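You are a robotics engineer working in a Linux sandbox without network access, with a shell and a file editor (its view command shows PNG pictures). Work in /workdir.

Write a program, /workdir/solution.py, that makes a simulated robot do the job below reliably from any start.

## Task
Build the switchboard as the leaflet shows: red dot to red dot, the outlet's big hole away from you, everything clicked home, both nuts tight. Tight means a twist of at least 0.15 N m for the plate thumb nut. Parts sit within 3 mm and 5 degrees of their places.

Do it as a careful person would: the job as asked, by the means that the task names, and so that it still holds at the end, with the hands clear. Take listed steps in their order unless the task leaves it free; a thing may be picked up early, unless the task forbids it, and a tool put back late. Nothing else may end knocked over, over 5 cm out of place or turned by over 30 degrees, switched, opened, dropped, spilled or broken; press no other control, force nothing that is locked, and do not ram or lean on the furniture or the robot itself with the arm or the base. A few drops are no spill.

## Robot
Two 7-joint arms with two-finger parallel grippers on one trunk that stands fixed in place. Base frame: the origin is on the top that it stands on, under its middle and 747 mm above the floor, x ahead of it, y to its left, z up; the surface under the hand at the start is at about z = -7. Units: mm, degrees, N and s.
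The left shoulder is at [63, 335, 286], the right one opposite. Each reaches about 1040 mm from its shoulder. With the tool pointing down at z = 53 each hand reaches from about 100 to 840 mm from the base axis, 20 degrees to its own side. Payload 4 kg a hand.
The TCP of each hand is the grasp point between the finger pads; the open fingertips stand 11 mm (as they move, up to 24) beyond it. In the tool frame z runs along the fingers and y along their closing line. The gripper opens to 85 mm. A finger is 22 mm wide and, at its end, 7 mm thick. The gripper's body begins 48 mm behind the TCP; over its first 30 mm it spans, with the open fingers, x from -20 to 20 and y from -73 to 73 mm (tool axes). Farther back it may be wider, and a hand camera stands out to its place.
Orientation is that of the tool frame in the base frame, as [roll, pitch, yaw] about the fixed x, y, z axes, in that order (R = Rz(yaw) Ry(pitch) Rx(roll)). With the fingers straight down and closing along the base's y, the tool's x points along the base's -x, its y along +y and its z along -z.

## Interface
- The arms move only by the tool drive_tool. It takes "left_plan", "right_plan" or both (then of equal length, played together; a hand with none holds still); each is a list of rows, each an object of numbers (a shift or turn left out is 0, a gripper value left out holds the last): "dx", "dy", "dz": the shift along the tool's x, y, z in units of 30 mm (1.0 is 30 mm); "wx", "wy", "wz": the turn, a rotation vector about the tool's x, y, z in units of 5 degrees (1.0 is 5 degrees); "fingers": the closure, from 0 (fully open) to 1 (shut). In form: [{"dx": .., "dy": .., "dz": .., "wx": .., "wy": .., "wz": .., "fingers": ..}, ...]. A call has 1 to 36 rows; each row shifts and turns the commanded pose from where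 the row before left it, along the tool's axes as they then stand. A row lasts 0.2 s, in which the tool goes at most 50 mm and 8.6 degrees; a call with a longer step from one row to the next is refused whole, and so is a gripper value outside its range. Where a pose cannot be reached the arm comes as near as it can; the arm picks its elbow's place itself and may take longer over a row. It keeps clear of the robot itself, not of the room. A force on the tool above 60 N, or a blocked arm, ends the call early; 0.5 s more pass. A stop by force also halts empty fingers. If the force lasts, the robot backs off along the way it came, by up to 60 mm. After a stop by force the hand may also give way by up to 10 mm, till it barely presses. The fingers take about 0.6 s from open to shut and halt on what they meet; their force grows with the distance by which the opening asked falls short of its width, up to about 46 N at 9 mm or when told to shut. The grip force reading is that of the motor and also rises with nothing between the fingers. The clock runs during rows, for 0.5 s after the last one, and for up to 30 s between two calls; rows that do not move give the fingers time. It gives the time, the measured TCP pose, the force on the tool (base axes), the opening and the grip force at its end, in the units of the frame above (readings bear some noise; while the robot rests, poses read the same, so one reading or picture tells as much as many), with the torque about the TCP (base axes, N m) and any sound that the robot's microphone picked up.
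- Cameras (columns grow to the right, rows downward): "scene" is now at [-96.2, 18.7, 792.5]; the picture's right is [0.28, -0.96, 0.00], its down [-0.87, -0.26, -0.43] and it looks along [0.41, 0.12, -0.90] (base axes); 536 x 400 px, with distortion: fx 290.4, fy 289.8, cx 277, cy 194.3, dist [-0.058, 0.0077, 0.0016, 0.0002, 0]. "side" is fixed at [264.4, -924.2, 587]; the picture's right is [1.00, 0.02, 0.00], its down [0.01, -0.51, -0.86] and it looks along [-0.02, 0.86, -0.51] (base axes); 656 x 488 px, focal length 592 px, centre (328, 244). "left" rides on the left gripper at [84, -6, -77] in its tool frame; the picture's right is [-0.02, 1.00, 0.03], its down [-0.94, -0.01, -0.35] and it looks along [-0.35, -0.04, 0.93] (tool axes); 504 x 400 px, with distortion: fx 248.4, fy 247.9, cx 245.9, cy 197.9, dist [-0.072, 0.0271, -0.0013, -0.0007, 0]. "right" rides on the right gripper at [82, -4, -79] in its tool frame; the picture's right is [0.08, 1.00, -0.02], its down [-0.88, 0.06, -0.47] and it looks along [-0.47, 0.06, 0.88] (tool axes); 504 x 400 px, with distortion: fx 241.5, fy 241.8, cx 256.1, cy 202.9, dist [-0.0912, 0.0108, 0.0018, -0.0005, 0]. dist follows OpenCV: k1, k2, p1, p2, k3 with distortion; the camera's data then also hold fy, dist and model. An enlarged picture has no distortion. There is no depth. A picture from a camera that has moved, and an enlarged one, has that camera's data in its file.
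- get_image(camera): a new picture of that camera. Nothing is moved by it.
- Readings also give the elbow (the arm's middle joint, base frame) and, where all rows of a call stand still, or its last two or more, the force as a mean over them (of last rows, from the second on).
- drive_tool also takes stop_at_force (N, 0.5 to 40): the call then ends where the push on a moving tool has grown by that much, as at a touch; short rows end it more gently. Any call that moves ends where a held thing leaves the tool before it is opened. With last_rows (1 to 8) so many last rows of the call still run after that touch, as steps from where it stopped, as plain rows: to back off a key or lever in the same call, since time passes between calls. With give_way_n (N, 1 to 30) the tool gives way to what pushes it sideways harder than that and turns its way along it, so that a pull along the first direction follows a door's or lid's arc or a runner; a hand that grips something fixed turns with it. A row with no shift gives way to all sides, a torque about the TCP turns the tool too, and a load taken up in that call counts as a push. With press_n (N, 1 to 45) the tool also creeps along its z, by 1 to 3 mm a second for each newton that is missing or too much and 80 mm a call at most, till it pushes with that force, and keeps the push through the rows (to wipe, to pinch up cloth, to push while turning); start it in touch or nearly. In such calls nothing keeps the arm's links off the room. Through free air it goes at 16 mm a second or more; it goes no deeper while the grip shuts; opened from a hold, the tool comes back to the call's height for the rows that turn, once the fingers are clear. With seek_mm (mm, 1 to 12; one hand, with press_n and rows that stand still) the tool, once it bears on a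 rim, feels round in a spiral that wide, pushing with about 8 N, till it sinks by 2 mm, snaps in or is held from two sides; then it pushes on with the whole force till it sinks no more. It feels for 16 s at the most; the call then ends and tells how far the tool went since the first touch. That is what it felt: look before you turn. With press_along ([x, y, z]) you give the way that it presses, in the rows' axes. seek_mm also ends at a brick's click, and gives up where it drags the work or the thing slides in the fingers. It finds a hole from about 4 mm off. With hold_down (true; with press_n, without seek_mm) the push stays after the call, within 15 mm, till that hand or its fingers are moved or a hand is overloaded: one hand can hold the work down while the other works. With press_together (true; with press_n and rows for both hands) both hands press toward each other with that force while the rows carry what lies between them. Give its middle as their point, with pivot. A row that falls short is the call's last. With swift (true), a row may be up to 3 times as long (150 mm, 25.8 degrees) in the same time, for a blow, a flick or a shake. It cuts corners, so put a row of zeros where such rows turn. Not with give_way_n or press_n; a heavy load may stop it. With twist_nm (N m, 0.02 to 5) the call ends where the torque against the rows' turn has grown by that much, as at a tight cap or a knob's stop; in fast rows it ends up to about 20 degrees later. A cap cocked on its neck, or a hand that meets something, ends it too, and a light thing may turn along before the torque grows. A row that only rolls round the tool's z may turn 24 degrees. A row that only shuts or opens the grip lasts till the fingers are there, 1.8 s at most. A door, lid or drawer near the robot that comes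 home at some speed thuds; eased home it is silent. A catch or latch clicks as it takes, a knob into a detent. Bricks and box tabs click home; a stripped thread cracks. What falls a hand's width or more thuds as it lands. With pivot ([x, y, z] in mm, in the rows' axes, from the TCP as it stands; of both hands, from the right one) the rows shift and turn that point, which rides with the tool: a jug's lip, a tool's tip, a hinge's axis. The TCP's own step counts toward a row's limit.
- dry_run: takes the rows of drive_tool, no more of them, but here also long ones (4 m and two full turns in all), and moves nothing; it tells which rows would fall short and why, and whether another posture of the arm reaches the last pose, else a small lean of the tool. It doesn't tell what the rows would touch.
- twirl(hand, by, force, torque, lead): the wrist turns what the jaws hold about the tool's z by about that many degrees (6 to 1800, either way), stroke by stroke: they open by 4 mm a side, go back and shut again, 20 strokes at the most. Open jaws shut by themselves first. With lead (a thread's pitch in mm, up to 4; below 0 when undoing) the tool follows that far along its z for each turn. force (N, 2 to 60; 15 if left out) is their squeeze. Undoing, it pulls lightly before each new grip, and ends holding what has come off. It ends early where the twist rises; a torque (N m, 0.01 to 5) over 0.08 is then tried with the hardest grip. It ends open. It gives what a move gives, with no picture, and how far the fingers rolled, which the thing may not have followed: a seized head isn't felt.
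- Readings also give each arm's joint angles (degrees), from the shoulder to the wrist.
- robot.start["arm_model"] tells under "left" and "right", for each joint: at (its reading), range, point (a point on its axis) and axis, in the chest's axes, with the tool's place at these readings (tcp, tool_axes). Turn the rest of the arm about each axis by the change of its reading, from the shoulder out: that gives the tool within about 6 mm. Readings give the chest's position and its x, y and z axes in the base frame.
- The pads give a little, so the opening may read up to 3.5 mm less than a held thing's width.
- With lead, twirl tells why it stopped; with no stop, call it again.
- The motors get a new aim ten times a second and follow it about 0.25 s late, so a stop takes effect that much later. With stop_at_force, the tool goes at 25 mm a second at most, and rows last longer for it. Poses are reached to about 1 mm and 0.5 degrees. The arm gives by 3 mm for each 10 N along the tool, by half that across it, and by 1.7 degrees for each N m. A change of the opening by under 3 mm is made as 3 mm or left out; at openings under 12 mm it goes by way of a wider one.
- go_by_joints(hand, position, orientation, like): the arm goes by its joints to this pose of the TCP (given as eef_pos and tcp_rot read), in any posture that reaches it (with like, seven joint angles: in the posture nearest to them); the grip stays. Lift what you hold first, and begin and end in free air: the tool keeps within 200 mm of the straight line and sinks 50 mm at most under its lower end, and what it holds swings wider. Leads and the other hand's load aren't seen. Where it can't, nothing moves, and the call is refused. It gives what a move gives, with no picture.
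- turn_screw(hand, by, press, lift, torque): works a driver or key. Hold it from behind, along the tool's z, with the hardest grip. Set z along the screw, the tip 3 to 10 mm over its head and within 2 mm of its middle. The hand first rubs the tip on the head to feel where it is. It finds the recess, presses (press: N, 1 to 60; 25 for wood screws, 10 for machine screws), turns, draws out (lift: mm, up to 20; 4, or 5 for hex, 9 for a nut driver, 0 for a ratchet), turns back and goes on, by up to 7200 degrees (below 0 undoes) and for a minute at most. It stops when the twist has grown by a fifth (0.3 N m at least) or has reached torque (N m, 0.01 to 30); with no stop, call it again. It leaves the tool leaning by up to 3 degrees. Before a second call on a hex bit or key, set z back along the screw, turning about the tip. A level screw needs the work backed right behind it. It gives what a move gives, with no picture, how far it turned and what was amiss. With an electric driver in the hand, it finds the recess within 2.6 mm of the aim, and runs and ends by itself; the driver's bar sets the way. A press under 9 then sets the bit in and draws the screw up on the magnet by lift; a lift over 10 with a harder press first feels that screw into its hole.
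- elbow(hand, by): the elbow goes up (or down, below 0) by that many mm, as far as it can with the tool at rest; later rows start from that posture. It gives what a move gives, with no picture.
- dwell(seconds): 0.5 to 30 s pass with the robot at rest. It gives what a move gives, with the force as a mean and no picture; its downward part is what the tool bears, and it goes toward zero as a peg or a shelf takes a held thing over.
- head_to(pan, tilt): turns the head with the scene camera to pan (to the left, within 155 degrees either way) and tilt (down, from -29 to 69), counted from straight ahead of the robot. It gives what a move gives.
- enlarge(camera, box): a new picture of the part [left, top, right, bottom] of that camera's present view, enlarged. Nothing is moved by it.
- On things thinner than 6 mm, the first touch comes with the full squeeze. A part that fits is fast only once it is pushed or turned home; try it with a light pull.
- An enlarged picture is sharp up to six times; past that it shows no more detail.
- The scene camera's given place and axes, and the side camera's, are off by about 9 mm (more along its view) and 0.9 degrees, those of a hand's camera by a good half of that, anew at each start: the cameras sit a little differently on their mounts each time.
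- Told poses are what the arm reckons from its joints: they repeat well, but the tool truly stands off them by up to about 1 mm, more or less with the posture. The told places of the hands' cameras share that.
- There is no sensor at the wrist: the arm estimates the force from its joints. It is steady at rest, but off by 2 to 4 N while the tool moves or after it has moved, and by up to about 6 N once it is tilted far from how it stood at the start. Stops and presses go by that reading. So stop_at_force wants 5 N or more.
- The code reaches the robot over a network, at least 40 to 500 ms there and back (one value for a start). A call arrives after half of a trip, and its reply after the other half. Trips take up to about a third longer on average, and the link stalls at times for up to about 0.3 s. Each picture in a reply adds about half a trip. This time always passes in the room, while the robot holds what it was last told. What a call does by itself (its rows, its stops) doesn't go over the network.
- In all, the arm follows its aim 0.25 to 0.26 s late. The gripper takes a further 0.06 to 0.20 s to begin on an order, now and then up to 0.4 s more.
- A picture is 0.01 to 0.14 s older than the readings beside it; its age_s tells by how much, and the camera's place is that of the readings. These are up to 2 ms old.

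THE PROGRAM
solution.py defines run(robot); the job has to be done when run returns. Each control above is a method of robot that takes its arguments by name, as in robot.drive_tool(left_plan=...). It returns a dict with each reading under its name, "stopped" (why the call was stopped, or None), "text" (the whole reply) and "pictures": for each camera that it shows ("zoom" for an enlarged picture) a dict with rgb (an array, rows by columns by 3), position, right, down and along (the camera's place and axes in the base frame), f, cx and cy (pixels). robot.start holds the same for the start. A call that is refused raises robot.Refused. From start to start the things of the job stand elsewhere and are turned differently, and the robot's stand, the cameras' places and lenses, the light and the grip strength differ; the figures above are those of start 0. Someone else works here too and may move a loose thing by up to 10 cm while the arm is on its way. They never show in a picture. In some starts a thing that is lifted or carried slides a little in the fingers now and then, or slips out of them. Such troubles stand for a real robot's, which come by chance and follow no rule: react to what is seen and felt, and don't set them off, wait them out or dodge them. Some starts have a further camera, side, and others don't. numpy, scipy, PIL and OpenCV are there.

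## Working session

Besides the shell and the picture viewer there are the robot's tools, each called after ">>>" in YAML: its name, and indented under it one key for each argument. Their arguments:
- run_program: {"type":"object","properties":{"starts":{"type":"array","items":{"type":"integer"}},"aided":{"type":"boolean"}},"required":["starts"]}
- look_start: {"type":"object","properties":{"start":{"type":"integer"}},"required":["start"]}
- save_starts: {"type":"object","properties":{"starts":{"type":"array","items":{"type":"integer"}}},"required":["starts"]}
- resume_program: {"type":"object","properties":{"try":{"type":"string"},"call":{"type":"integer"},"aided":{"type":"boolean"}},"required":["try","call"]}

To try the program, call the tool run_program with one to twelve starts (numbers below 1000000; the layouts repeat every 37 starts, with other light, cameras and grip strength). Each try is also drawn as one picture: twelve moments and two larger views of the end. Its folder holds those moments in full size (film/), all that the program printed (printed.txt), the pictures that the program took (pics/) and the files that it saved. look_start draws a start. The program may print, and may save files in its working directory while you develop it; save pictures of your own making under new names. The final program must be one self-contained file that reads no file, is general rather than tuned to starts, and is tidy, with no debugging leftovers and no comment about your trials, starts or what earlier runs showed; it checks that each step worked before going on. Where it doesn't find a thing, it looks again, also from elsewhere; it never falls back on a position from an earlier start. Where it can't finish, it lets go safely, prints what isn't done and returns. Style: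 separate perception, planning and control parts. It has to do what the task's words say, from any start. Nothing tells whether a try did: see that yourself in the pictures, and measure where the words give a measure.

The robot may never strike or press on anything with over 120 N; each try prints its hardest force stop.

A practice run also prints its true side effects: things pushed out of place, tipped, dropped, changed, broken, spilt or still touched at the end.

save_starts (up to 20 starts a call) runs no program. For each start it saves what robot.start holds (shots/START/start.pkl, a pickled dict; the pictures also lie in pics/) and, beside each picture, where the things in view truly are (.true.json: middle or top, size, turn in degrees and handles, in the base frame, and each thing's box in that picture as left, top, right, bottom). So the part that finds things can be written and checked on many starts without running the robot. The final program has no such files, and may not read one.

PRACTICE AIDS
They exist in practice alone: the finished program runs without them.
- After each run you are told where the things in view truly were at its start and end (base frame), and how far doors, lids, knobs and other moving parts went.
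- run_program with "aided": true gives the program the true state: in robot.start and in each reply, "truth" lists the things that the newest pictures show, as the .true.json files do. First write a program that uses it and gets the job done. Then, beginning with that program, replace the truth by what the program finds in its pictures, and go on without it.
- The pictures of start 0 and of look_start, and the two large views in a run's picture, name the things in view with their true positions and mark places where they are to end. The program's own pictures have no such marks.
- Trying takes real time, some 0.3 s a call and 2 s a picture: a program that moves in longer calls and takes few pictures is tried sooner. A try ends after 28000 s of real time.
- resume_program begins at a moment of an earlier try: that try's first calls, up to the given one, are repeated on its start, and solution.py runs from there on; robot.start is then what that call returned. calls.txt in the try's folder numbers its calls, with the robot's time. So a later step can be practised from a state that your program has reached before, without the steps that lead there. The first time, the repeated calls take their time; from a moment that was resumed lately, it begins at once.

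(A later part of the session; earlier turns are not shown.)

```bash
cd /workdir && cat src/p_arm.py src/q_look.py
```

```text
# =============================================================================
# Control
# =============================================================================

class Link:
    """The robot, its latest readings, and a count of the snaps that it has heard."""

    def __init__(self, robot):
        self.robot, self.reading, self.snaps = robot, dict(robot.start), 0

    def call(self, control, **arguments):
        try:
            reply = getattr(self.robot, control)(**arguments)
        except self.robot.Refused as refusal:
            raise Trouble(f"{control} was refused: {refusal}") from None
        self.reading.update(reply)
        self.snaps += any(sound in str(reply.get("heard")) for sound in ("snap", "click"))
        return reply


def rows_between(poses):
    """The rows of drive_tool that lead through these poses."""
    rows = []
    for before, after in zip(poses, poses[1:]):
        step = inverse(before) @ after
        values = np.append(step[:3, 3] / 30, turn_of(step) / 5)
        rows.append(dict(zip(("dx", "dy", "dz", "wx", "wy", "wz"), values.tolist())))
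    return rows


class Arm:
    """One arm with its gripper and camera. `aim` is the pose that it was last told, `load` its grasp."""

    MOST_ROWS = 36

    def __init__(self, link, name):
        self.link, self.name = link, name
        self.side = 1 if name == "left" else -1
        self.model = ArmModel(link.reading["arm_model"][name], shift(*link.reading["chest position"]))
        self.calibration = Calibration(self.model)
        self.lens = View(link.call("get_image", camera=name)["pictures"][name])
        self.lens.pose = inverse(self.pose) @ self.lens.told
        self.palette = None
        self.aim = self.pose
        self.load = None

    def read(self, what):
        return np.array(self.link.reading[f"{self.name}_{what}"], float)

    @property
    def pose(self):
        told = shift(*self.read("eef_pos"))
        told[:3, :3] = Rotation.from_euler("xyz", self.read("tcp_rot"), degrees=True).as_matrix()
        return self.calibration.bias(self.joints[None])[0] @ told

    @property
    def joints(self):
        return self.read("joint angles")

    @property
    def width(self):
        return float(self.read("width"))

    @property
    def held(self):
        """The part in the hand, where it is now."""
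        return Part(self.load.kind, self.pose @ self.load.within)

    def photograph(self, point=None, span=None):
        """An undistorted view: all that the camera sees, or span mm about a point."""
        size = self.lens.size
        middle = half = size / 2
        if point is not None:
            local = apply(self.lens.pose @ inverse(self.pose @ self.lens.pose @ self.calibration.mount), point)
            half = half * np.clip(span * self.lens.focal[0] / self.lens.depth(local) / size[1], 1 / 6, 1)
            middle = np.clip(self.lens.project(local), half, size - half)
        box = np.rint([*(middle - half), *(middle + half)]).astype(int).tolist()
        picture = self.link.call("enlarge", camera=self.name, box=box)["pictures"]["zoom"]
        view = View(picture, self.joints, self.palette)
        self.calibration.correct([view])
        view.cover(self.pose, finger_shape(round(self.width), 1.0 if self.load else 3.0))
        if self.palette:
            view.cover(np.eye(4), TRUNK + SHOULDERS)
        return view

    def drive(self, rows, **options):
        """Plays rows, and tells why they were stopped, if they were."""
        stopped = self.link.call("drive_tool", **{f"{self.name}_plan": rows}, **options)["stopped"]
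        if stopped:
            self.aim = self.pose
        if self.load and not self.load.agrees_with(self.width):
            self.aim = self.pose
            raise Trouble(f"the {self.load.kind.name} slipped in the {self.name} hand")
        return stopped

    def can_follow(self, poses):
        stride = len(poses) // (self.MOST_ROWS - 8) + 1
        rows = rows_between([self.aim, *poses[:-7:stride], *poses[-7:]])
        try:
            reply = self.link.call("dry_run", **{f"{self.name}_plan": rows})
        except Trouble:
            return False
        return f"{self.name} hand would fall short" not in reply

    def move(self, *poses, step=45.0):
        """Goes through the poses in free air, at most step mm in a row."""
        path = subdivide([self.aim, *poses], step, 8.3)
        rows = rows_between(path + path[-1:])
        for first in range(0, len(rows), self.MOST_ROWS):
            stopped = self.drive(rows[first:first + self.MOST_ROWS])
            if stopped:
                raise Trouble(f"the {self.name} arm stopped: {stopped}")
        self.arrive(path[-1])

    def arrive(self, goal):
        distance, angle = gap(self.pose, goal)
        self.aim = goal if distance < 4 and angle < 1.2 else self.pose
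        if distance > 12 or angle > 4:
            raise Trouble(f"the {self.name} hand ended {distance:.0f} mm and {angle:.0f} degrees short")

    def trim(self, goal, angle=0.5):
        """Goes to a pose nearby, and makes up for what it misses it by."""
        for _ in range(4):
            self.aim = blend(self.aim, self.pose, 0.6)
            self.move(goal, step=10)
            if np.all(np.less(gap(self.pose, goal), (0.9, angle))):
                break

    def travel(self, goal, room, then=()):
        """Goes to a pose, clear of the room, if it can go on from there through the poses `then`."""
        self.raise_elbow()
        self.step_aside(room)
        for way in routes(self, room, goal):
            if self.can_follow([*way, *then]):
                self.move(*way)
                self.unwind(room)
                return True
        return False

    def step_aside(self, room):
        """Rises and moves away from anything tall that the hand has come too near to."""
        raised = shift(z=60) @ self.aim
        if room.spare(raised, self.width, self.load) < 0:
            poses = np.array([shift(*reach * turn(z=bearing)[:3, 0]) @ raised
                              for reach in (15, 30, 60) for bearing in range(0, 360, 30)])
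            for pose in poses[(room.spare(poses, self.width, self.load) > 12)][:5]:
                if self.can_follow([raised, pose]):
                    self.move(raised, pose, step=20)
                    break

    def raise_elbow(self):
        """Takes out the sag that the elbow gathers on the arm's ways."""
        (posture,), (strain,) = self.model.postures(self.aim[None])
        sag = self.model.elbow_height(posture) - self.model.elbow_height(self.joints)
        if strain < np.inf and sag > 30:
            with contextlib.suppress(Trouble):
                self.link.call("elbow", hand=self.name, by=float(sag))

    def unwind(self, room):
        """Takes out the twist that the upper arm gathers on its ways, if there is room to."""
        self.raise_elbow()
        (posture,), (strain,) = self.model.postures(self.aim[None])
        if strain < np.inf and not self.load and abs(posture[2] - self.joints[2]) > 30:
            sway = joint_path(self.model, [self.joints, posture], self.aim, self.aim)
            if room.spare(sway, self.width).min() > 15 and norm(sway[:, :3, 3] - self.aim[:3, 3]).max() < 60:
                with contextlib.suppress(Trouble):
                    self.take_posture(self.aim)

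    def feel(self, goal, step=1.5, force=6.0):
        """Goes toward a pose till it meets something, and tells whether it did."""
        start = self.aim
        path = subdivide([start, goal], max(step, gap(start, goal)[0] / (self.MOST_ROWS - 2)), 2.0)
        if not self.drive(rows_between(path + path[-1:]), stop_at_force=force):
            self.arrive(goal)
            return False
        way = goal[:3, 3] - start[:3, 3]
        self.aim = blend(start, goal, way @ (self.pose[:3, 3] - start[:3, 3]) / (way @ way))
        return True

    def press(self, force, goal=None, **options):
        """Presses straight down, for a moment or on the way to a goal, and eases off again."""
        down = (-UP @ self.aim[:3, :3]).tolist()
        rows = [{"dx": 0.0}] * 7 if goal is None else rows_between(subdivide([self.aim, goal], 2.0, 2.0))
        self.drive(rows, press_n=force, press_along=down, **options)
        self.drive([{"dx": 0.0}] * 3, press_n=4, press_along=down)
        self.aim = self.pose

    def rise(self, height, step=15.0):
        self.move(shift(z=height) @ self.aim, step=step)

    def set_fingers(self, width):
        self.drive([{"fingers": float(np.clip(1 - width / 85, 0, 1))}, {"dx": 0.0}])

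    def screw(self, angle, torque):
        """Screws on what lies between the fingers. Tells how far they rolled, and why they stopped, if they did."""
        reply = self.link.call("twirl", hand=self.name, by=angle, force=20, torque=torque, lead=LEAD)
        self.aim = self.pose
        return abs(float(reply.get("fingers rolled", 0))), reply["stopped"]

    def swing(self, start, end):
        """Goes round the column from one bearing to another, high over the table."""
        bearings = np.linspace(start, end, int(abs(end - start) / 6.5) + 2)
        self.move(*(sweep_pose(self, bearing) for bearing in bearings[1:]))

    def take_posture(self, pose):
        """Goes by the joints to the easiest posture at a pose."""
        angles = Rotation.from_matrix(pose[:3, :3]).as_euler("xyz", degrees=True)
        self.link.call("go_by_joints", hand=self.name, position=pose[:3, 3].tolist(),
                       orientation=angles.tolist(), like=self.model.postures(pose[None])[0][0].tolist())
        self.arrive(pose)


class Crew:
    """Both arms. One works at a time, while the other waits out at its own side."""

    PARKING = 90

    def __init__(self, robot):
        self.link = Link(robot)
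        self.arms = [Arm(self.link, name) for name in HANDS]
        self.scene = None
        self.working = None

    def unfold(self):
        """Brings the arms from any posture to where they wait."""
        for arm in self.arms:
            arm.move(shift(z=max(400 - arm.aim[2, 3], 0)) @ arm.aim)
            arm.set_fingers(85)
        for arm in sorted(self.arms, key=lambda arm: arm.side * arm.aim[1, 3]):
            arm.take_posture(sweep_pose(arm, 20, 400))
            arm.swing(20, self.PARKING)

    def engage(self, arm):
        """Makes room for an arm, or for none."""
        if self.working not in (arm, None):
            self.park(self.working)
        self.working = arm
        return arm

    def park(self, arm):
        goal, room = sweep_pose(arm, self.PARKING), Room(self.scene)
        if not arm.travel(goal, room) and not any(arm.travel(sweep_pose(arm, bearing), room) and arm.travel(goal, room)
                                                  for bearing in (0, -45, 45)):
            arm.take_posture(shift(z=max(330 - arm.aim[2, 3], 0)) @ arm.aim)
            arm.take_posture(goal)

    def by_ease(self, point):
        """The arms, first the one that gets to a point more easily."""
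        def cost(arm):
            distance = norm((point - arm.model.shoulder)[:2])
            return max(distance - 480, 0) + 0.5 * max(250 - distance, 0) + 70 * (arm is not self.working)

        return sorted(self.arms, key=cost)


class Lookout:
    """Moves the hands' cameras about to find and measure things."""

    def __init__(self, crew):
        self.crew = crew
        self.offsets = itertools.cycle((11, 5, -5))

    @property
    def scene(self):
        return self.crew.scene

    def sweep(self, arm, offset=0):
        """Wide views from an arc about the arm's column."""
        self.crew.engage(None)
        views, bearing = [], Crew.PARKING
        for stop in np.linspace(115, -60, 9) + offset:
            arm.swing(bearing, stop)
            views.append(arm.photograph())
            bearing = stop
        self.crew.working = arm
        if not arm.palette:
            arm.swing(bearing, Crew.PARKING)
            self.crew.working, arm.palette = None, Palette(views)
            for view in views:
                view.palette = arm.palette
                view.cover(np.eye(4), TRUNK + SHOULDERS)
        return views

    def visit(self, arm, room, poses, target, span):
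        """A view of the target from the first of these poses that the arm gets to."""
        for pose in poses[:40:4]:
            if self.crew.engage(arm).travel(pose, room):
                return arm.photograph(target, span)
        raise NoView(f"the {arm.name} hand finds no view of the place")

    def look_at(self, target, span, earlier):
        """A view of span mm about a target, from another direction than the earlier ones."""
        room = Room(self.scene)
        for arm in self.crew.by_ease(target):
            poses = Viewpoints(arm, room, target, (max(200, 0.7 * span), 340)).unlike(earlier, target)
            with contextlib.suppress(NoView):
                return self.visit(arm, room, poses, target, span)
        raise NoView("no hand finds a view of the place")

    def look_round(self, target, span, count, earlier=()):
        """So many views of a target from different directions, with the earlier ones."""
        views = list(earlier)
        while len(views) < count:
            views.append(self.look_at(target, span, views))
        return views

    def look_at_ends(self, pose, x, z, span):
        """Two views of each end of a long thing."""
        ends = apply(pose, [(-x, 0, z), (x, 0, z)])
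        side = self.crew.working.side if self.crew.working else 1
        return [view for end in sorted(ends, key=lambda end: -side * end[1]) for view in self.look_round(end, span, 2)]

    def survey(self):
        """Finds the table, the box and the kit, and calibrates the cameras on the way."""
        sweeps = [self.sweep(arm) for arm in self.crew.arms]
        views = sum(sweeps, [])
        self.crew.scene = rough_scene(Plan(views, -5.0))
        label_height = self.calibrate()
        for arm, sweep in zip(self.crew.arms, sweeps):
            arm.calibration.correct(sweep)
        plan = Plan(views, label_height - BOARD_HEIGHT)
        self.crew.scene = rough_scene(plan)
        pose, scale = self.find_box()
        plan.level = pose[2, 3] - (BOX_HEIGHT + BOARD_HEIGHT) * scale
        self.crew.scene = Scene(plan, make_kinds(scale), pose)
        self.find_long_parts(plan)
        self.find_small_parts(views)
        if self.scene.missing(long=False) or self.scene.missing(long=True):
            self.search_table()

    def calibrate(self):
        """Finds how the arms and their cameras truly sit from the lettering on the board, and gives its height."""
        arms, room = self.crew.arms, Room(self.scene)
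        label = min((self.scene.box.pose @ shift(place * PITCH, LETTERING_Y, -BOX_HEIGHT) for place in (-3, 3.8)),
                    key=lambda pose: abs(pose[1, 3]))
        target, views = label[:3, 3], [[] for _ in arms]
        for count in (12, 17, 24):
            for arm, own in zip(arms, views):
                choice = Viewpoints(arm, room, target + 3 * UP, (150, 350), 32)
                while len(own) < count:
                    own.append(self.visit(arm, room, choice.most_varied(own) if own else choice.unlike(own, target),
                                          target, 150))
            calibrations, height, error = calibrate([arm.model for arm in arms], views, label)
            log('calib', *((c.mount[:3, 3], turn_of(c.mount), (c.zeros * 100).astype(int)) for c in calibrations), round(height, 2), round(error, 2))
            if error < 0.6:
                for arm, calibration in zip(arms, calibrations):
                    arm.calibration = calibration
                return height
        raise Trouble("the cameras couldn't be calibrated")

    def find_box(self):
        """The box's pose and the kit's scale."""
        views = []
        for x in (165, 150, 180):
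            views += self.look_at_ends(self.scene.box.pose, x, 26, 170)
            support, pose, scale = measure_box(views, self.scene.box.pose)
            log('box', pose[:3, 3], round(heading(pose[:3, 0]), 2), round(scale, 4), round(support, 2))
            if support > 0.88 - len(views) / 50:
                return pose, scale
        raise Trouble("the box wasn't found")

    def find_long_parts(self, plan):
        guesses = []
        for kind in self.scene.missing(long=True):
            pose = plan.locate(kind, self.scene.parts + guesses)
            guesses.append(Part(kind, shift(z=self.scene.level + 6) @ pose))
        self.scene.furnish(plan, guesses)
        for guess in guesses:
            self.inspect_long(guess)
        self.scene.furnish(plan)

    def find_small_parts(self, views, near=None):
        """Inspects what the views show of missing small parts, the clearest places first, from side to side."""
        places = self.scene.odd_places(views) if self.scene.missing(long=False) else []
        places = [place for place in places if near is None or norm(place - near) < 220]
        patience = len(self.scene.false_places) + 6
        while places and self.scene.missing(long=False) and len(self.scene.false_places) < patience:
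            wanted = -sum(self.scene.surplus(kind.name) for kind in self.scene.missing(long=False))
            side = self.crew.working.side if self.crew.working else 1
            batch = sorted(places[:wanted], key=lambda place: -side * place[1])
            self.scene.false_places += [place for place in batch if not self.inspect_small(place)]
            del places[:wanted]

    def inspect_long(self, guess):
        with contextlib.suppress(NoView):
            views = self.scene.dress(self.look_at_ends(guess.pose, 140 * guess.kind.scale, 12, 130))
            self.scene.note(measure_long_part(views, guess))

    def inspect_small(self, place):
        """Looks closely at a place, and tells whether a small part was found there."""
        kinds, wanted = self.scene.small_kinds, self.scene.missing(long=False)
        try:
            views = self.scene.dress(self.look_round(place + 12 * UP, 85, 2))
            sighting = recognise(views, kinds, wanted, place)
            if not sighting.sure and sighting.match > 0.1 and sighting.support > 0.2:
                views = self.scene.dress(self.look_round(place + 12 * UP, 100, 3, views))
                sighting = recognise(views, kinds, wanted, place, anyhow=True)
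        except NoView:
            return False
        return self.scene.note(sighting)

    def search_near(self, part):
        """Looks for a lost part about the place where it last was."""
        target = part.middle
        target[2] = Plan.at(self.scene.supports(), target) + 15
        if not part.kind.long:
            views = self.scene.dress(self.look_round(target, 110, 2))
            sighting = follow_down(views, part, np.clip(part.middle[2] - target[2] + 15, 0, 60), (3, 3, 4, 5, 5, 5))
            if sighting.support > 0.8 and self.scene.note(sighting):
                return
        views = self.look_round(target, 420, 3)
        self.scene.forget_moved(views)
        if part.kind.long:
            self.inspect_long(Part(part.kind, find_long_part(self.scene.dress(views), part)))
        self.find_small_parts(views, target)

    def search_table(self):
        """Looks over the whole table again, from other places than before."""
        offset = next(self.offsets)
        views = [view for arm in self.crew.arms for view in self.sweep(arm, offset)]
        self.scene.forget_moved(views)
        self.scene.parts = [part for part in self.scene.parts if part.fitted or self.scene.surplus(part.kind.name) <= 0]
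        if self.scene.missing(long=True):
            self.find_long_parts(Plan(views, self.scene.level))
        self.find_small_parts(views)

    def find(self, name):
        """The loose parts of a kind. What is lost is first looked for nearby, then everywhere."""
        while self.scene.lost:
            part = self.scene.lost.pop()
            if self.scene.surplus(part.kind.name) < 0:
                self.search_near(part)
        if not self.scene.loose(name):
            self.search_table()
        if not self.scene.loose(name):
            self.scene.reconsider(name)
        if not self.scene.loose(name):
            raise Trouble(f"the {name} is nowhere to be seen")
        return self.scene.loose(name)

    def measure(self, part, base):
        """A sighting of a part from close by, about where it is thought to be on a base, which is measured too."""
        if part.kind.long:
            views = self.look_at_ends(part.pose, 150 * part.kind.scale, 26, 130)
        else:
            views = self.look_round(part.middle + 15 * UP, 100, 2)
        self.scene.align(views, base)
        slack = (2, 2, 3, 4, 1, 0.5) if part.kind.long else (2, 2, 3, 4, 4, 3)
        return follow(self.scene.dress(views, part), part, slack, part.pose)
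```

```bash
cd /workdir && cat src/r_handle.py src/s_job.py dev/rec.py tmp/x_drop2.py
```

```text
class Fitter:
    """Takes parts up, lays them down and fits them."""

    HOVER = 55.0
    # Shifts along and across the row, and turns, that are tried when a part doesn't enter its seat.
    NUDGES = [(0, 0, 0), (0, 0, 0), (1, 0, 0), (-1, 0, 0), (0, 0, 0.3), (0, 0, -0.3), (0, 0.8, 0), (0, -0.8, 0)]

    def __init__(self, crew, lookout):
        self.crew, self.lookout, self.scene = crew, lookout, crew.scene
        self.snaps_before_step = crew.link.snaps

    def advance(self, part, step, whim):
        """Makes the next move of a part toward its seat, and tells whether that was meant to fit it."""
        seat = self.scene.seat(step)
        for move in Planner(self.crew, part, seat).moves(whim):
            arm, grasp = self.crew.engage(move.arm), move.grasp
            log('move', step.name, arm.name, round(move.cost, 1), 'final' if move.final else move.place[:3, 3], 'lean', round(angle_between(grasp.pose[:3, 2], -UP)), 'w', round(grasp.width), round(grasp.opening), 'togo', turns_to_go(move.place))
            if arm.travel(grasp.above(self.HOVER), Room(self.scene), then=[grasp.pose]):
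                break
        else:
            if not (part.kind.long or self.has_entered(part, step)):
                self.drag_out(part, whim)
            raise Trouble(f"no hand can take the {step.name} as it lies")
        arm.set_fingers(grasp.opening)
        self.confirm(arm, part, grasp)
        self.grip(arm, part, grasp)
        if move.final:
            self.fit(arm, step, inverse(seat) @ move.place)
        elif self.lift(arm):
            self.lay_down(arm, move.place)
        else:
            raise Trouble(f"the {step.name} is stuck")
        return move.final

    def drag_out(self, part, whim):
        """Draws a part away from what stands beside it. It then has to be found anew."""
        for arm, start, end in Planner(self.crew, part).drags(whim):
            self.crew.engage(arm).set_fingers(0)
            if arm.travel(shift(z=self.HOVER) @ start, Room(self.scene), then=[start, end]):
                self.scene.lose(part)
                arm.trim(shift(z=20) @ start)
                if arm.feel(shift(z=-12) @ start, 2.5) and arm.aim[2, 3] < start[2, 3] + 4:
                    arm.press(8, shift(z=arm.aim[2, 3] - start[2, 3]) @ end)
                log('dragged', start[:3, 3], end[:3, 3], arm.pose[:3, 3], round(angle_between(start[:3, 2], -UP)))
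                arm.rise(self.HOVER)
                return

    def confirm(self, arm, part, grasp):
        """Checks from just above it that a part is still there, and moves the grasp along with it."""
        views = self.scene.dress([arm.photograph(part.middle, 400 if part.kind.long else 95)], part)
        slack = (4, 3, 0, 2, 0.3, 1) if part.kind.long else (4, 4, 0, 4, 4, 8)
        sighting = follow(views, part, slack, turn(z=heading(part.pose[:3, 0])))
        change = sighting.pose @ inverse(part.pose)
        log('confirm', apply(change, part.middle) - part.middle, turn_of(change), f'm {sighting.match:.2f} s {sighting.support:.2f}', check(sighting))
        if not sighting.likely:
            self.scene.lose(part)
            raise Trouble(f"the {part.kind.name} isn't where it was")
        part.pose = sighting.pose
        truer = part.kind.in_row and truer_look_alike(*views, part, self.scene.small_kinds)
        if truer:
            part.kind, part.pose = truer
            raise Trouble(f"the {grasp.kind.name} was misjudged")
        if np.any(np.greater(gap(grasp.pose, change @ grasp.pose), (6, 12))):
            raise Trouble(f"the {part.kind.name} has shifted")
        grasp.pose = change @ grasp.pose

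    def grip(self, arm, part, grasp):
        arm.trim(grasp.above(28))
        if arm.feel(grasp.pose, 4, 8) and gap(arm.pose, grasp.pose)[0] > 3:
            self.scene.lose(part)
            raise Trouble(f"the fingers met something beside the {part.kind.name}")
        arm.set_fingers(0)
        log('grip', round(arm.width - grasp.width, 1), (inverse(arm.pose) @ grasp.pose)[:3, 3], arm.read('ft_force'), arm.read('finger_force'))
        if not grasp.agrees_with(arm.width):
            self.scene.lose(part)
            arm.set_fingers(grasp.opening)
            raise Trouble(f"the fingers didn't get the {part.kind.name}")
        missed = inverse(arm.pose) @ grasp.pose
        grasp.within = shift(missed[0, 3], 0, missed[2, 3]) @ turn(y=turn_of(missed)[1]) @ grasp.within
        self.scene.parts.remove(part)
        arm.load = grasp

    @staticmethod
    def lift(arm):
        """Lifts the held part clear, unless it is stuck, and tells whether it came."""
        if arm.feel(shift(z=10) @ arm.aim, 3, 12):
            return False
        arm.rise(15)
        return True

    def carry(self, arm, place, height):
        """Brings the held part so high above a place."""
        goal = place @ inverse(arm.load.within)
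        if not arm.travel(shift(z=height) @ goal, Room(self.scene), then=[goal]):
            raise Trouble(f"the {arm.name} hand finds no way with the {arm.load.kind.name}")

    def check_load(self, arm):
        """Sees how the held part sits in the fingers by now."""
        held = arm.held
        views = self.scene.dress([arm.photograph(held.middle, 400 if held.kind.long else 80)])
        slack = (2, 1, 3, 1, 3, 0.5) if held.kind.long else (2, 1, 2, 1, 6, 1)
        sighting = follow_down(views, held, 4 if held.kind.long else 11, slack, turn(z=heading(arm.pose[:3, 1]) - 90))
        change = inverse(arm.pose) @ sighting.pose @ inverse(arm.load.within)
        log('load', (inverse(arm.pose) @ sighting.pose)[:3, 3] - arm.load.within[:3, 3], turn_of(change), f'm {sighting.match:.2f} s {sighting.support:.2f}', check(sighting))
        if sighting.likely:
            arm.load.within = inverse(arm.pose) @ sighting.pose

    def lay_down(self, arm, place):
        self.carry(arm, place, 20)
        goal = place @ inverse(arm.load.within)
        arm.trim(shift(z=10) @ goal, 1.0)
        touched = arm.feel(shift(z=-3) @ goal, 1.0)
        log('laid', touched, arm.pose[:3, 3] - goal[:3, 3], arm.read('ft_force'))
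        self.release(arm, Part(arm.load.kind, place))

    def release(self, arm, part):
        opening, arm.load = arm.load.opening, None
        self.scene.parts.append(part)
        arm.set_fingers(opening)
        arm.rise(self.HOVER)
        return part

    def fit(self, arm, step, spin):
        """Puts the held part into its seat, turned by spin, and makes it fast there."""
        snaps = arm.link.snaps
        if (step.name == "nut" or not self.has_entered(arm.held, step)) and self.lift(arm):
            self.insert(arm, step, spin)
        elif misfit(arm.held, self.scene.seat(step))[0] > 5:
            raise Trouble(f"the {step.name} is stuck")
        if step.clicks:
            self.click_home(arm, step, snaps)
        elif step.name == "nut":
            self.tighten(arm, step)
        else:
            self.settle(arm, step)

    def height(self, part, step):
        """How far a part is above its seat."""
        return part.pose[2, 3] - self.scene.seat(step)[2, 3]

    def has_entered(self, part, step):
        """Whether a part stands the right way round in its seat, if not all the way down."""
        aside, above = misfit(part, self.scene.seat(step))
        return aside < 4 and above < part.kind.entered

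    def insert(self, arm, step, spin):
        """Lowers the held part into its seat, feeling round for it where it bears on the rim."""
        kind = arm.load.kind
        self.carry(arm, self.scene.seat(step) @ spin, kind.entry + 24)
        for x, y, yaw in self.NUDGES:
            self.check_load(arm)
            view = arm.photograph(self.scene.seat(step)[:3, 3], 400 if kind.long else 170)
            view.cover(arm.held.pose, kind.solids)
            self.scene.align([view], step.base)
            goal = self.scene.seat(step) @ shift(x, y) @ turn(z=yaw) @ spin @ inverse(arm.load.within)
            if arm.feel(shift(z=kind.entry + 4) @ goal, 4, 10):
                raise Trouble(f"something is in the way of the {step.name}")
            arm.trim(shift(z=kind.entry + 3) @ goal, 0.25 if kind.long else 0.5)
            log('trimmed', arm.pose[:3, 3] - goal[:3, 3], turn_of(arm.pose @ inverse(goal)))
            touched = arm.feel(shift(z=-1) @ goal)
            log('felt', touched, (inverse(self.scene.seat(step)) @ arm.held.pose)[:3, 3], arm.read('ft_force'), arm.read('moment'))
            for options in [{}] + [{"seek_mm": 3}] * (kind.name != "nut"):
                if self.height(arm.held, step) > kind.entered:
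                    arm.press(12, **options)
                    log('sought', options, (inverse(self.scene.seat(step)) @ arm.held.pose)[:3, 3])
            if self.height(arm.held, step) <= kind.entered:
                return
            if arm.feel(shift(z=kind.entry + 16) @ goal, 3, 12):
                break
        raise Trouble(f"the {step.name} doesn't go into its place")

    def click_home(self, arm, step, snaps):
        """Presses a part till it snaps, first in the grip, then with shut fingers."""
        for force in (22, 34, 45):
            if arm.link.snaps == snaps:
                arm.press(force)
                log('pressed', force, (inverse(self.scene.seat(step)) @ arm.held.pose)[:3, 3])
        part = arm.held
        if arm.link.snaps > snaps and self.height(part, step) < 4:
            self.accept(part, step)
        self.release(arm, part)
        if not part.fitted:
            self.push(arm, Part(part.kind, self.scene.seat(step)))
            self.verify(part, step, 2.5 if arm.link.snaps > self.snaps_before_step else 0.8)

    def push(self, arm, part):
        """Presses on the top of a part with shut fingers."""
        top = [*part.pose[:2, 3], part.corners[:, 2].max() + tip_reach(0)]
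        goal = pointing_down(top, heading(arm.aim[:3, 0]))
        arm.set_fingers(0)
        if arm.travel(shift(z=20) @ goal, Room(self.scene), then=[goal]):
            arm.trim(shift(z=8) @ goal)
            if arm.feel(shift(z=-8) @ goal):
                arm.press(45)
            log('pushed', arm.pose[:3, 3] - goal[:3, 3])
            arm.rise(self.HOVER)
        arm.set_fingers(85)

    def settle(self, arm, step):
        """Beds the grid or the plate."""
        arm.press(15)
        log('pressed', (inverse(self.scene.seat(step)) @ arm.held.pose)[:3, 3])
        self.verify(self.release(arm, arm.held), step, 2.8)

    def tighten(self, arm, step):
        """Screws the held nut down, with the hand as upright as it can be, till it takes the torque without turning."""
        part, width, arm.load = arm.held, arm.load.width, None
        self.scene.parts.append(part)
        arm.set_fingers(width + 10)
        upright = pointing_down([*self.scene.seat(step)[:2, 3], arm.aim[2, 3]], heading(arm.aim[:3, 0]))
        reached = np.isfinite(arm.model.postures(upright[None])[1][0]) and arm.can_follow([upright])
        hold, tight = upright if reached else arm.aim, False
        for _ in range(7):
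            arm.trim(hold @ turn(z=heading((inverse(hold) @ arm.aim)[:3, 0])))
            rolled, stopped = arm.screw(900, 0.25)
            log('twirl', reached, rolled, stopped, arm.pose[:3, 3] - hold[:3, 3], turn_of(arm.pose @ inverse(hold)), arm.width)
            sunk = shift(z=-np.clip(self.height(part, step), 0, LEAD * rolled / 360))
            part.pose, hold = sunk @ part.pose, sunk @ hold
            resists = "torque asked for" in str(stopped)
            tight = resists and rolled < 30
            if tight or (stopped and not resists):
                break
            if resists:
                arm.screw(30, 0.34)
        arm.rise(self.HOVER)
        arm.set_fingers(width + 20)
        if not tight:
            self.scene.lose(part)
            raise Trouble("the nut doesn't get tight")
        self.verify(part, step, 2.8)

    def verify(self, part, step, tolerance):
        """Counts a part as fitted if it is seen in its seat, at most so much too high."""
        sighting = self.lookout.measure(part, step.base)
        part.pose = sighting.pose
        aside, above = misfit(part, self.scene.seat(step))
        log('verify', step.name, tolerance, round(aside, 1), round(above, 1), f'm {sighting.match:.2f} s {sighting.support:.2f}', check(sighting))
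        if not sighting.likely or aside > 4:
            self.scene.lose(part)
            raise Trouble(f"the {step.name} isn't in its place")
        if above > tolerance:
            raise Trouble(f"the {step.name} isn't home")
        self.accept(part, step)

    def accept(self, part, step):
        part.pose, part.fitted = self.scene.seat(step), True
        self.snaps_before_step = self.crew.link.snaps

    def recover(self, step):
        """Lays down what the working hand still holds, and brings the hand up into free air."""
        arm = self.crew.working or self.crew.arms[0]
        if arm.load and arm.load.agrees_with(arm.width):
            with contextlib.suppress(Trouble):
                self.put_aside(arm, step)
        if arm.load:
            self.let_go(arm)
        arm.aim = arm.pose
        lack = max(30 - Room(self.scene).spare(arm.aim, arm.width), self.scene.level + 100 - arm.aim[2, 3])
        arm.rise(np.clip(lack, 0, 100))

    def put_aside(self, arm, step):
        """Lays the held part on a free spot, or leaves it where it is if it sits in its seat or is stuck."""
        low = Room(self.scene).spare(arm.pose, arm.width, arm.load) < 3
        if self.has_entered(arm.held, step) or (low and not self.lift(arm)):
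            self.release(arm, arm.held)
            return
        for place in Planner(self.crew, arm.held).places_aside(arm):
            goal = place @ inverse(arm.load.within)
            if arm.travel(shift(z=20) @ goal, Room(self.scene), then=[goal]):
                self.lay_down(arm, place)
                return

    def let_go(self, arm):
        """Gives up a load that is gone, or lowers it till it rests and opens the fingers."""
        part, arm.load = arm.held, None
        self.scene.lose(part)
        if arm.width > 5:
            arm.feel(shift(z=-max(Room(self.scene).spare(arm.aim, arm.width), 0.5)) @ arm.aim, 3, 7)
            arm.set_fingers(arm.width + 12)


# =============================================================================
# The job
# =============================================================================

def do_step(fitter, step):
    """Fits a step's part, trying anew after each trouble, and tells whether that worked."""
    seat, troubles = fitter.scene.seat(step), 0
    for _ in range(16):
        try:
            parts = sorted(fitter.lookout.find(step.name),
                           key=lambda part: (turns_to_go(part.pose), gap(part.pose, seat)[0]))
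            if fitter.advance(parts[troubles // 4 % len(parts)], step, troubles):
                return True
        except Trouble as trouble:
            print(f"Trying again: {trouble}.")
            troubles += 1
            with contextlib.suppress(Trouble):
                fitter.recover(step)
    return False


def run(robot):
    crew = Crew(robot)
    lookout = Lookout(crew)
    to_do = list(STEPS)
    try:
        crew.unfold()
        lookout.survey()
        fitter = Fitter(crew, lookout)
        while to_do and do_step(fitter, to_do[0]):
            del to_do[0]
        crew.engage(None)
    except Trouble as trouble:
        print(f"Stopped: {trouble}.")
    print("Not done: " + ", ".join(step.name for step in to_do) if to_do else "The switchboard is built.")


# ---- development only: log and record views
import sys as _sys, pickle as _pickle, time as _time, builtins as _b, resource as _res, traceback as _tb
_out=open('out.txt','w',buffering=1); np.set_printoptions(suppress=True,precision=1,linewidth=200)
_LINK=[None];_VIEWS=open('views.pkl','wb');_N=[0];_TRUTH=[[]];_CREW=[None]
_NAME={'fuse module':'fuse','indicator module':'indicator','outlet module':'outlet','switch module':'switch','bell push module':'bell push','fan regulator module':'regulator','fuse carrier':'carrier','regulator cap':'cap','plate thumb nut':'nut','module grid':'grid','face plate':'plate'}
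_CAP=[4500,7,0]
_acc=Fitter.accept
def _ac(self,part,step): _acc(self,part,step);_CAP[2]=0;log('ACCEPT',step.name)
Fitter.accept=_ac
def log(*a):
    t=_LINK[0].reading['time'] if _LINK[0] else 0
    _b.print(f'[{t:.0f} c{_N[0]}]',*a,file=_out)
def print(*a):
    log('PRINT',*a);_CAP[2]+=1
    if not str(a[0]).startswith('Trying'): _b.print(*a)
def check(s):
    m=apply(s.pose,s.kind.middle)
    if not _TRUTH[0]: return ''
    t=min(_TRUTH[0],key=lambda t:norm(m-t['centre']));n=_NAME.get(t['name'],t['name'])
    return f"T{'' if n==s.kind.name else ' WRONG '+n} {m-t['centre']} tilt {t.get('tilt')}" if norm(m-t['centre'])<25 else 'T none'
_call=Link.call
def _c(self,control,**k):
    _LINK[0]=self;_N[0]+=1
    if self.reading['time']>_CAP[0] or _CAP[2]>_CAP[1]: raise SystemExit('dev cap')
    try: r=_call(self,control,**k)
    except Trouble as e: log(' REFUSED',str(e)[:200]);raise
    self.last=r
    if r.get('truth') is not None and r.get('pictures'):
        t=r['truth'];_TRUTH[0]=t['things'] if isinstance(t,dict) else t
    if control not in('enlarge','get_image','dry_run'):
        ex=[x[:230] for x in r['text'].split('\n') if x and not x.startswith(('left_','right_','chest','head pan','time','left j','right j','truth','stops so far'))]
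        if ex: log('  ..',*ex)
    return r
Link.call=_c
_photo=Arm.photograph
def _p(self,*a,**k):
    v=_photo(self,*a,**k);v.id=_N[0];r=self.link.last
    cv2.imwrite(f'v{v.id:04d}.png',v.rgb[...,::-1],[cv2.IMWRITE_PNG_COMPRESSION,1])
    f=_sys._getframe(1);tag=[]
    while f and len(tag)<8: tag.append(f.f_code.co_name);f=f.f_back
    sc=_CREW[0].scene if _CREW[0] else None
    _pickle.dump(dict(id=v.id,arm=self.name,tag=tag,pic={k:x for k,x in r['pictures']['zoom'].items() if k!='rgb'},tool=self.pose,width=self.width,joints=self.joints,pose=v.pose,args=a,truth=r.get('truth'),time=self.link.reading['time'],
      load=self.load and (self.load.kind.name,self.load.within),scale=sc and sc.box.kind.scale,level=sc and sc.level,parts=sc and [(p.kind.name,p.pose,p.fitted) for p in sc.parts],palette=self.palette and vars(self.palette)),_VIEWS);_VIEWS.flush()
    return v
Arm.photograph=_p
_move=Arm.move
def _m(self,*a,**k):
    try: _move(self,*a,**k)
    finally: log(' mv',self.name,_sys._getframe(1).f_code.co_name,len(a),self.pose[:3,3],'err',self.pose[:3,3]-a[-1][:3,3],'%.2f'%gap(self.pose,a[-1])[1],self.joints.astype(int))
Arm.move=_m
_tp=Arm.take_posture
def _t(self,p):
    _tp(self,p);log(' posture',self.name,self.joints.astype(int),'err',self.pose[:3,3]-p[:3,3])
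Arm.take_posture=_t
_cf=Arm.can_follow
def _f(self,poses):
    r=_cf(self,poses)
    if not r: log(' NOFOLLOW',self.name,len(poses),poses[-1][:3,3],str(self.link.last.get(f'{self.name} hand would fall short'))[:200])
    return r
Arm.can_follow=_f
_ci=Crew.__init__
def _i(self,robot): _ci(self,robot);_CREW[0]=self
Crew.__init__=_i
def _state(name):
    c=_CREW[0];sc=c.scene
    _pickle.dump(dict(call=_N[0],scale=sc.box.kind.scale,level=sc.level,parts=[(p.kind.name,p.pose,p.fitted) for p in sc.parts],lost=[(p.kind.name,p.pose,p.fitted) for p in sc.lost],working=c.working and c.working.name,
      arms={a.name:dict(mount=a.calibration.mount,zeros=a.calibration.zeros,palette=vars(a.palette),aim=a.aim,joints=a.joints,lens=a.lens.pose) for a in c.arms}),open(name,'wb'))
_adv=Fitter.advance
def _a(self,part,step,whim):
    if not hasattr(self,'saved'):
        self.saved=1;np.savez_compressed('maps.npz',furniture=self.scene.furniture,top=self.scene.top,free=self.scene.free)
    _state(f's{_N[0]:04d}.pkl')
    log('ADVANCE',step.name,part.middle,'rss',_res.getrusage(0).ru_maxrss//1024,'cpu',round(_time.process_time()))
    return _adv(self,part,step,whim)
Fitter.advance=_a
_run=run
def run(robot):
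    _pickle.dump({k:v for k,v in robot.start.items() if k!='pictures'},open('start.pkl','wb'))
    try: _run(robot)
    except SystemExit: print('DEV CAP')
    except Exception: log(_tb.format_exc());raise
    log('END rss',_res.getrusage(0).ru_maxrss//1024,'cpu',round(_time.process_time()))
_CAP[0]=9000;_CAP[1]=10
_RNG=[None];_drv=Arm.drive
def _drive(self,rows,**o):
    if _RNG[0] is None: _RNG[0]=np.random.default_rng(int(abs(self.lens.told[0,3])*1000))
    if self.load and not o and len(rows)>9 and _RNG[0].uniform()<(0.5 if self.load.kind.long or self.load.kind.turns is None else 0.22):
        k=_RNG[0].integers(2,len(rows)-2);log('DROP',self.load.kind.name,k,len(rows))
        self.link.call('drive_tool',**{self.name+'_plan':rows[:k]+[dict(rows[k],fingers=max(0,1-(self.width+10)/85))]+rows[k+1:k+3]})
        log('dropped at',self.pose[:3,3])
        return _drv(self,[{'fingers':1.}])
    return _drv(self,rows,**o)
Arm.drive=_drive
```

```bash
cd /workdir && cat dev/data.py | cut -c1-220; sed -n 1,14p dev/t34.py | cut -c1-220; cat dev/mkresume.py | cut -c1-200; cat dev/p.sh dev/r.sh
```

```text
import sys,pickle,time; sys.path.insert(0,'/workdir/tmp'); sys.path.insert(0,'/workdir/dev')
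from lib import *
np.set_printoptions(precision=2,suppress=True,linewidth=200)
def load(run):
    L={}
    for l in pickle.load(open(f'/workdir/runs/{run}/log.pkl','rb')):
        if l['name']:
            l['pic']['rgb']=cv2.imread(f"/workdir/runs/{run}/my_{l['name']}.png")[...,::-1].copy(); L[l['name']]=l
    return L
def draw(o,pose,scale=1.0):
    im=o.view.rgb[...,::-1].copy()
    for p,f,w in zip(o.pixels(pose,scale),o.found,o.weight):
        cv2.circle(im,tuple(np.rint(p*16).astype(int)),16,(0,255,0) if norm(p-f)<1.5 and w>0.15 else (0,0,255),-1,cv2.LINE_AA,4)
    return im
def sheet(ims,cols,out='/workdir/tmp/m.png',scale=1.0):
    h=max(i.shape[0] for i in ims);w=max(i.shape[1] for i in ims)
    M=np.zeros((h*((len(ims)+cols-1)//cols),w*cols,3),np.uint8)
    for k,i in enumerate(ims): M[k//cols*h:k//cols*h+i.shape[0],k%cols*w:k%cols*w+i.shape[1]]=i
    cv2.imwrite(out,cv2.resize(M,None,fx=scale,fy=scale,interpolation=cv2.INTER_AREA))
def measure(views,build,dims,pose,reaches=(3,2,1.5,1,0.8,0.6),scale=1.0,view_sigma=0.3):
    """multi view fit of pose, dims and small per-view camera shifts"""
    names=list(dims);d0=np.array([dims[n] for n in names],float)
    x=np.concatenate([np.zeros(6),d0,np.zeros(3*len(views))]);base=[v.pose.copy() for v in views];n=len(names)
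    def unpack(x):
        for i,v in enumerate(views): v.pose=shift(*x[6+n+3*i:9+n+3*i])@base[i]
        return pose@shift(*x[:3])@turn(*x[3:6]),[s.scaled(scale) for s in build(**dict(zip(names,x[6:6+n])))]
    for reach in reaches:
        P,S=unpack(x);O=[Outline(v,P,S) for v in views]
        for o in O:o.search(P,reach)
        def res(x):
            P,S=unpack(x);out=[];off=np.cumsum([0]+[len(s.core) for s in S]);C=np.vstack([s.core for s in S])
            for o in O:
                i,a,b=o.rows[:,6:9].astype(int).T;t=o.rows[:,9:]
                o.rows[:,:3]=C[off[i]+a]*(1-t)+C[off[i]+b]*t
                e=o.errors(P);c=reach/4
                out.append(np.sqrt(o.weight)*e/np.sqrt(1+(e/c)**2))
            return np.concatenate(out+[(x[6:6+n]-d0)*0.05,x[6+n:]*0.3/view_sigma])
        x=least_squares(res,x,max_nfev=12).x;res(x)
    P,S=unpack(x)
    return P,dict(zip(names,x[6:6+n].round(2).tolist())),O,x[6+n:].reshape(-1,3)
def views(run,pick=lambda r:True):
    out=[];f=open(f'/workdir/runs/{run}/views.pkl','rb')
    while True:
        try: r=pickle.load(f)
        except EOFError: break
        if not pick(r): continue
        r['pic']['rgb']=cv2.imread(f"/workdir/runs/{run}/v{r['id']:04d}.png")[...,::-1].copy()
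        v=View(r['pic'],r.get('joints'));v.pose=r['pose'] if 'pose' in r else v.told@r['correction'];v.cover(r['tool'],finger_shape(round(r['width']),3.0));v.rec=r;v.id=r['id'];out.append(v)
    return out
def with_palette(V,n=10):
    for h in HANDS:
        W=[v for v in V if v.rec['arm']==h];p=Palette(W[:n])
        for v in W: v.palette=p
    for v in V: v.cover(np.eye(4),TRUNK+SHOULDERS)
    return V
import types
def rviews(run,ids):
    """views of a full run with their scene"""
    V=views(run,(lambda r:r['id'] in ids) if not callable(ids) else ids)
    for v in V:
        r=v.rec;v.palette=r['palette'] and types.SimpleNamespace(**r['palette']);v.clear[:]=True;v.cover(r['tool'],finger_shape(round(r['width']),1.0 if r['load'] else 3.0));v.cover(np.eye(4),TRUNK+SHOULDERS)
        if r['scale']:
            v.K=kinds_at(r['scale']);v.parts=[Part(v.K[n],p,f) for n,p,f in r['parts']];v.others=[(p.pose,p.kind.solids) for p in v.parts]
    return V
kinds_at=functools.cache(make_kinds)
def show(v,kind,pose):
    o=Outline(v,pose,kind.solids);o.search(pose,0.8);return draw(o,pose)
def state(run,call):
    """crew with scene and arms as at the last saved state up to a call"""
    import glob
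    f=[g for g in sorted(glob.glob(f'/workdir/runs/{run}/s[0-9]*.pkl')) if int(g[-8:-4])<=call][-1];S=pickle.load(open(f,'rb'));st=pickle.load(open(f'/workdir/runs/{run}/start.pkl','rb'));M=np.load(f'/workdir/runs/{run}/
    sc=Scene.__new__(Scene);sc.level=S['level'];sc.kinds=kinds_at(S['scale']);sc.furniture,sc.top,sc.free=M['furniture'],M['top'],M['free']
    sc.parts=[Part(sc.kinds[n],p,f) for n,p,f in S['parts']];sc.lost=[Part(sc.kinds[n],p,f) for n,p,f in S['lost']];sc.box=sc.parts[0];sc.false_places=[];arms=[]
    for h,sd in zip(HANDS,(1,-1)):
        d=S['arms'][h];a=types.SimpleNamespace(name=h,side=sd,model=ArmModel(st['arm_model'][h],shift(*st['chest position'])),joints=d['joints'],aim=d['aim'],pose=d['aim'],width=85,load=None,palette=types.SimpleNamespace
        a.lens=types.SimpleNamespace(pose=d['lens'],eye=d['lens'][:3,3]);arms.append(a)
    c=Crew.__new__(Crew);c.arms=arms;c.scene=sc;c.working=next((a for a in arms if a.name==S['working']),None);return c
def heightmap(sc,out='/workdir/tmp/m.png',marks=()):
    h=sc.heights()-sc.level;im=cv2.applyColorMap((np.sqrt(h.clip(0,300)/300)*255).astype(np.uint8),cv2.COLORMAP_JET);im[~sc.top]//=2
    for m in marks: cv2.circle(im,tuple(Plan.cells(m).astype(int)[::-1].tolist()),4,(255,255,255),1)
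    cv2.imwrite(out,im[::-1,::-1][100:620,150:1000])
from data import *
NAME={'fuse module':'fuse','indicator module':'indicator','outlet module':'outlet','switch module':'switch','bell push module':'bell push','fan regulator module':'regulator','fuse carrier':'carrier','regulator cap':'cap'
def true(r,m):
    t=r['truth'];t=t['things'] if isinstance(t,dict) else t
    return min(t,key=lambda t:norm(m-t['centre']))
if __name__=='__main__':
 for run in ('022_start8','022_start9','022_start2','022_start3'):
  E=[]
  for v in rviews(run,lambda r:r['tag'][0]==sys.argv[1]):
    r=v.rec;t=np.array(r['args'][0])
    if r['width']<5: continue
    if r['load']:
        p=Part(v.K[r['load'][0]],r['tool']@r['load'][1]);ax=turn(z=heading(r['tool'][:3,1])-90)
        A=follow([v],p,(2,1,3,1,3,.5) if p.kind.long else (2,1,4,1,6,1),ax);B=follow([v],p,(3,.3,4,1,3,.5) if p.kind.long else (4,0.3,5,1,10,1),ax)
"""mkresume.py RUN CALL [extra.py]: solution.py that goes on from a saved state"""
import sys,pickle,base64,zlib,subprocess,numpy as np
run,call=sys.argv[1],int(sys.argv[2]);d=f'/workdir/runs/{run}/'
S=pickle.load(open(d+f's{call:04d}.pkl','rb'));S['start']=pickle.load(open(d+'start.pkl','rb'));S['maps']=dict(np.load(d+'maps.npz'))
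open('/workdir/tmp/resume.py','w').write('_BLOB='+repr(base64.b64encode(zlib.compress(pickle.dumps(S))))+'''
import base64 as _b64, zlib as _z, types as _ty
def _restore(robot):
    S=_pickle.loads(_z.decompress(_b64.b64decode(_BLOB)))
    _pickle.dump(S['start'],open('start.pkl','wb'))
    for k,v in S['start'].items(): robot.start.setdefault(k,v)
    robot.start.update(robot.dwell(seconds=0.5));_N[0]=S['call']+1
    crew=Crew(robot);sc=crew.scene=Scene.__new__(Scene);sc.level=S['level'];sc.kinds=make_kinds(S['scale'])
    vars(sc).update(S['maps']);sc.parts=[Part(sc.kinds[n],p,f) for n,p,f in S['parts']];sc.lost=[Part(sc.kinds[n],p,f) for n,p,f in S['lost']];sc.box=sc.parts[0];sc.false_places=[]
    for a in crew.arms:
        d=S['arms'][a.name];a.calibration.mount,a.calibration.zeros=d['mount'],d['zeros'];a.palette=_ty.SimpleNamespace(**d['palette']);a.aim=d['aim']
    crew.working=next((a for a in crew.arms if a.name==S['working']),None)
    lookout=Lookout(crew);return crew,lookout,Fitter(crew,lookout),STEPS[sum(p.fitted for p in sc.parts)-1:]
def _go(robot):
    crew,lookout,fitter,to_do=_restore(robot)
    for step in to_do[:_COUNT]:
        if not do_step(fitter,step): break
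_COUNT=2
def run(robot):
    try: _go(robot)
    except SystemExit: print('DEV CAP')
    except Exception: log(_tb.format_exc());raise
''')
subprocess.run(['./mk.sh','tmp/resume.py',*sys.argv[3:]])
#!/bin/bash
# troubles of all starts of a run
for d in /workdir/runs/$1_start*; do echo "== ${d##*/} $(grep -m1 -o 'box \[.*' $d/out.txt | sed 's/  */ /g') $(grep -c 'note .*T \(none\|WRONG\)' $d/out.txt) false, $(grep -c NOFOLLOW $d/out.txt) nofollow, $(grep -c sought $d/out.txt) sought"; grep "PRINT Try\|PRINT Stop\|REFUSED\|Traceback\|blocked\|out of reach" $d/out.txt | sed 's/PRINT Trying again: //' | cut -c1-${2:-110}; done
#!/bin/bash
# r.sh RUN from to [width] [exclude]: log lines of a range of calls
awk -v a=$2 -v b=$3 '{c=$2;gsub(/[^0-9]/,"",c); if(c+0>=a && c+0<=b) print}' /workdir/runs/$1/out.txt | grep -v "changed by as much\|${5:- mv \| posture \| odd \| still }" | sed 's/array//g;s/\[ */[/g;s/  */ /g' | cut -c1-${4:-140}
```

```bash
cd /workdir && for s in 43 46 47; do echo == $s; grep -E "DROP|dropped|PRINT|note (grid|plate)" runs/035_start$s/out.txt | cut -c1-150 | head -12; done; ls -d runs/032*; grep -E "DROP|PRINT|note (grid|plate)" runs/032*/out.txt | grep -E "grid|plate" | cut -c1-150; grep -lE "PRINT.*(grid|plate) (slipped|isn't where)" runs/0[23]*/out.txt
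```

```text
== 43
[323 c165] note grid [447.4 230.5   6.8] 0 m 0.78 s 0.93 T [0.4 0.5 0.8] tilt 0
[362 c184] note plate [ 439.8 -205.9    6.6] 0 m 0.50 s 0.90 T [-0.2  0.1  0.6] tilt 0
[520 c283] DROP grid 10 16
[523 c284] dropped at [300.1  31.  111.2]
[525 c285] PRINT Trying again: the grid slipped in the left hand.
[554 c308] note grid [413.4 154.5  80.6] 135 m -0.53 s 0.20 T none
[651 c367] note grid [395.   77.2   8.3] 177 m 0.47 s 0.79 T [0.  0.2 0.3] tilt 177
[651 c367] PRINT Trying again: no hand can take the grid as it lies.
[657 c368] PRINT Trying again: no hand can take the grid as it lies.
[662 c369] PRINT Trying again: no hand can take the grid as it lies.
[667 c370] PRINT Trying again: no hand can take the grid as it lies.
[672 c371] PRINT Trying again: no hand can take the grid as it lies.
== 46
[342 c159] note grid [448.8 274.9   6.2] 0 m 0.82 s 0.98 T [-0.2 -0.1 -0.8] tilt 0
[374 c174] note plate [ 491.7 -286.8   -4.2] 0 m 0.51 s 0.90 T [-0.3 -0.8 -1.2] tilt 0
[563 c274] DROP grid 9 16
[567 c275] dropped at [303.3  95.2 107.5]
[568 c276] PRINT Trying again: the grid slipped in the left hand.
[606 c299] note grid [195.2 227.4 114.6] 92 m -0.99 s 0.02 T none
[710 c357] note grid [374.1 128.5   1.5] 167 m 0.78 s 0.82 T [ 0.1 -0.5 -0.5] tilt 167
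[724 c363] PRINT Trying again: no hand can take the grid as it lies.
[728 c364] PRINT Trying again: no hand can take the grid as it lies.
[730 c365] PRINT Trying again: no hand can take the grid as it lies.
[731 c366] PRINT Trying again: no hand can take the grid as it lies.
[732 c367] PRINT Trying again: no hand can take the grid as it lies.
== 47
[350 c172] note grid [ 448.4 -152.6    4.2] 0 m 0.80 s 0.95 T [-0.6 -0.6 -0.8] tilt 0
[383 c188] note plate [462.5 270.3  -0.7] 2 m 0.49 s 0.89 T [-0.5 -0.7 -0.7] tilt 2
[549 c289] DROP grid 7 30
[552 c290] dropped at [411.6 -77.9  67.4]
[553 c291] PRINT Trying again: the grid slipped in the right hand.
[586 c314] note grid [426.  -94.3   4.3] 8 m 0.47 s 0.50 T [  0.    0.7 -13.7] tilt 11
[681 c372] note grid [563.9 250.4  -3. ] 176 m 0.35 s 0.21 T none
[681 c372] PRINT Trying again: the grid is nowhere to be seen.
[775 c430] note grid [562.6 250.5 -12. ] 178 m 0.34 s 0.24 T none
[775 c430] PRINT Trying again: the grid is nowhere to be seen.
[869 c488] note grid [563.7 249.6  -5.8] 177 m 0.36 s 0.23 T none
[869 c488] PRINT Trying again: the grid is nowhere to be seen.
runs/032_start7
[2423 c1351] DROP plate [-23.8  43.1]
[2426 c1353] PRINT Trying again: the plate slipped in the left hand.
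[2469 c1379] note plate [328.1 -61.2  26. ] 49 m -0.11 s 0.52 T none
[2537 c1432] note plate [ 409.6 -371.7   15.7] 36 m -0.65 s 0.11 T none
[2537 c1432] PRINT Trying again: the plate is nowhere to be seen.
[2606 c1486] note plate [373.8 -37.5   9.4] 1 m 0.45 s 0.88 T [ 0.8 -0.5 -0.6] tilt 178
runs/020_start2/out.txt
runs/023_start5/out.txt
runs/029_start7/out.txt
runs/032_start7/out.txt
runs/033_start18/out.txt
runs/034_start39/out.txt
runs/035_start43/out.txt
runs/035_start44/out.txt
runs/035_start46/out.txt
runs/035_start47/out.txt
```

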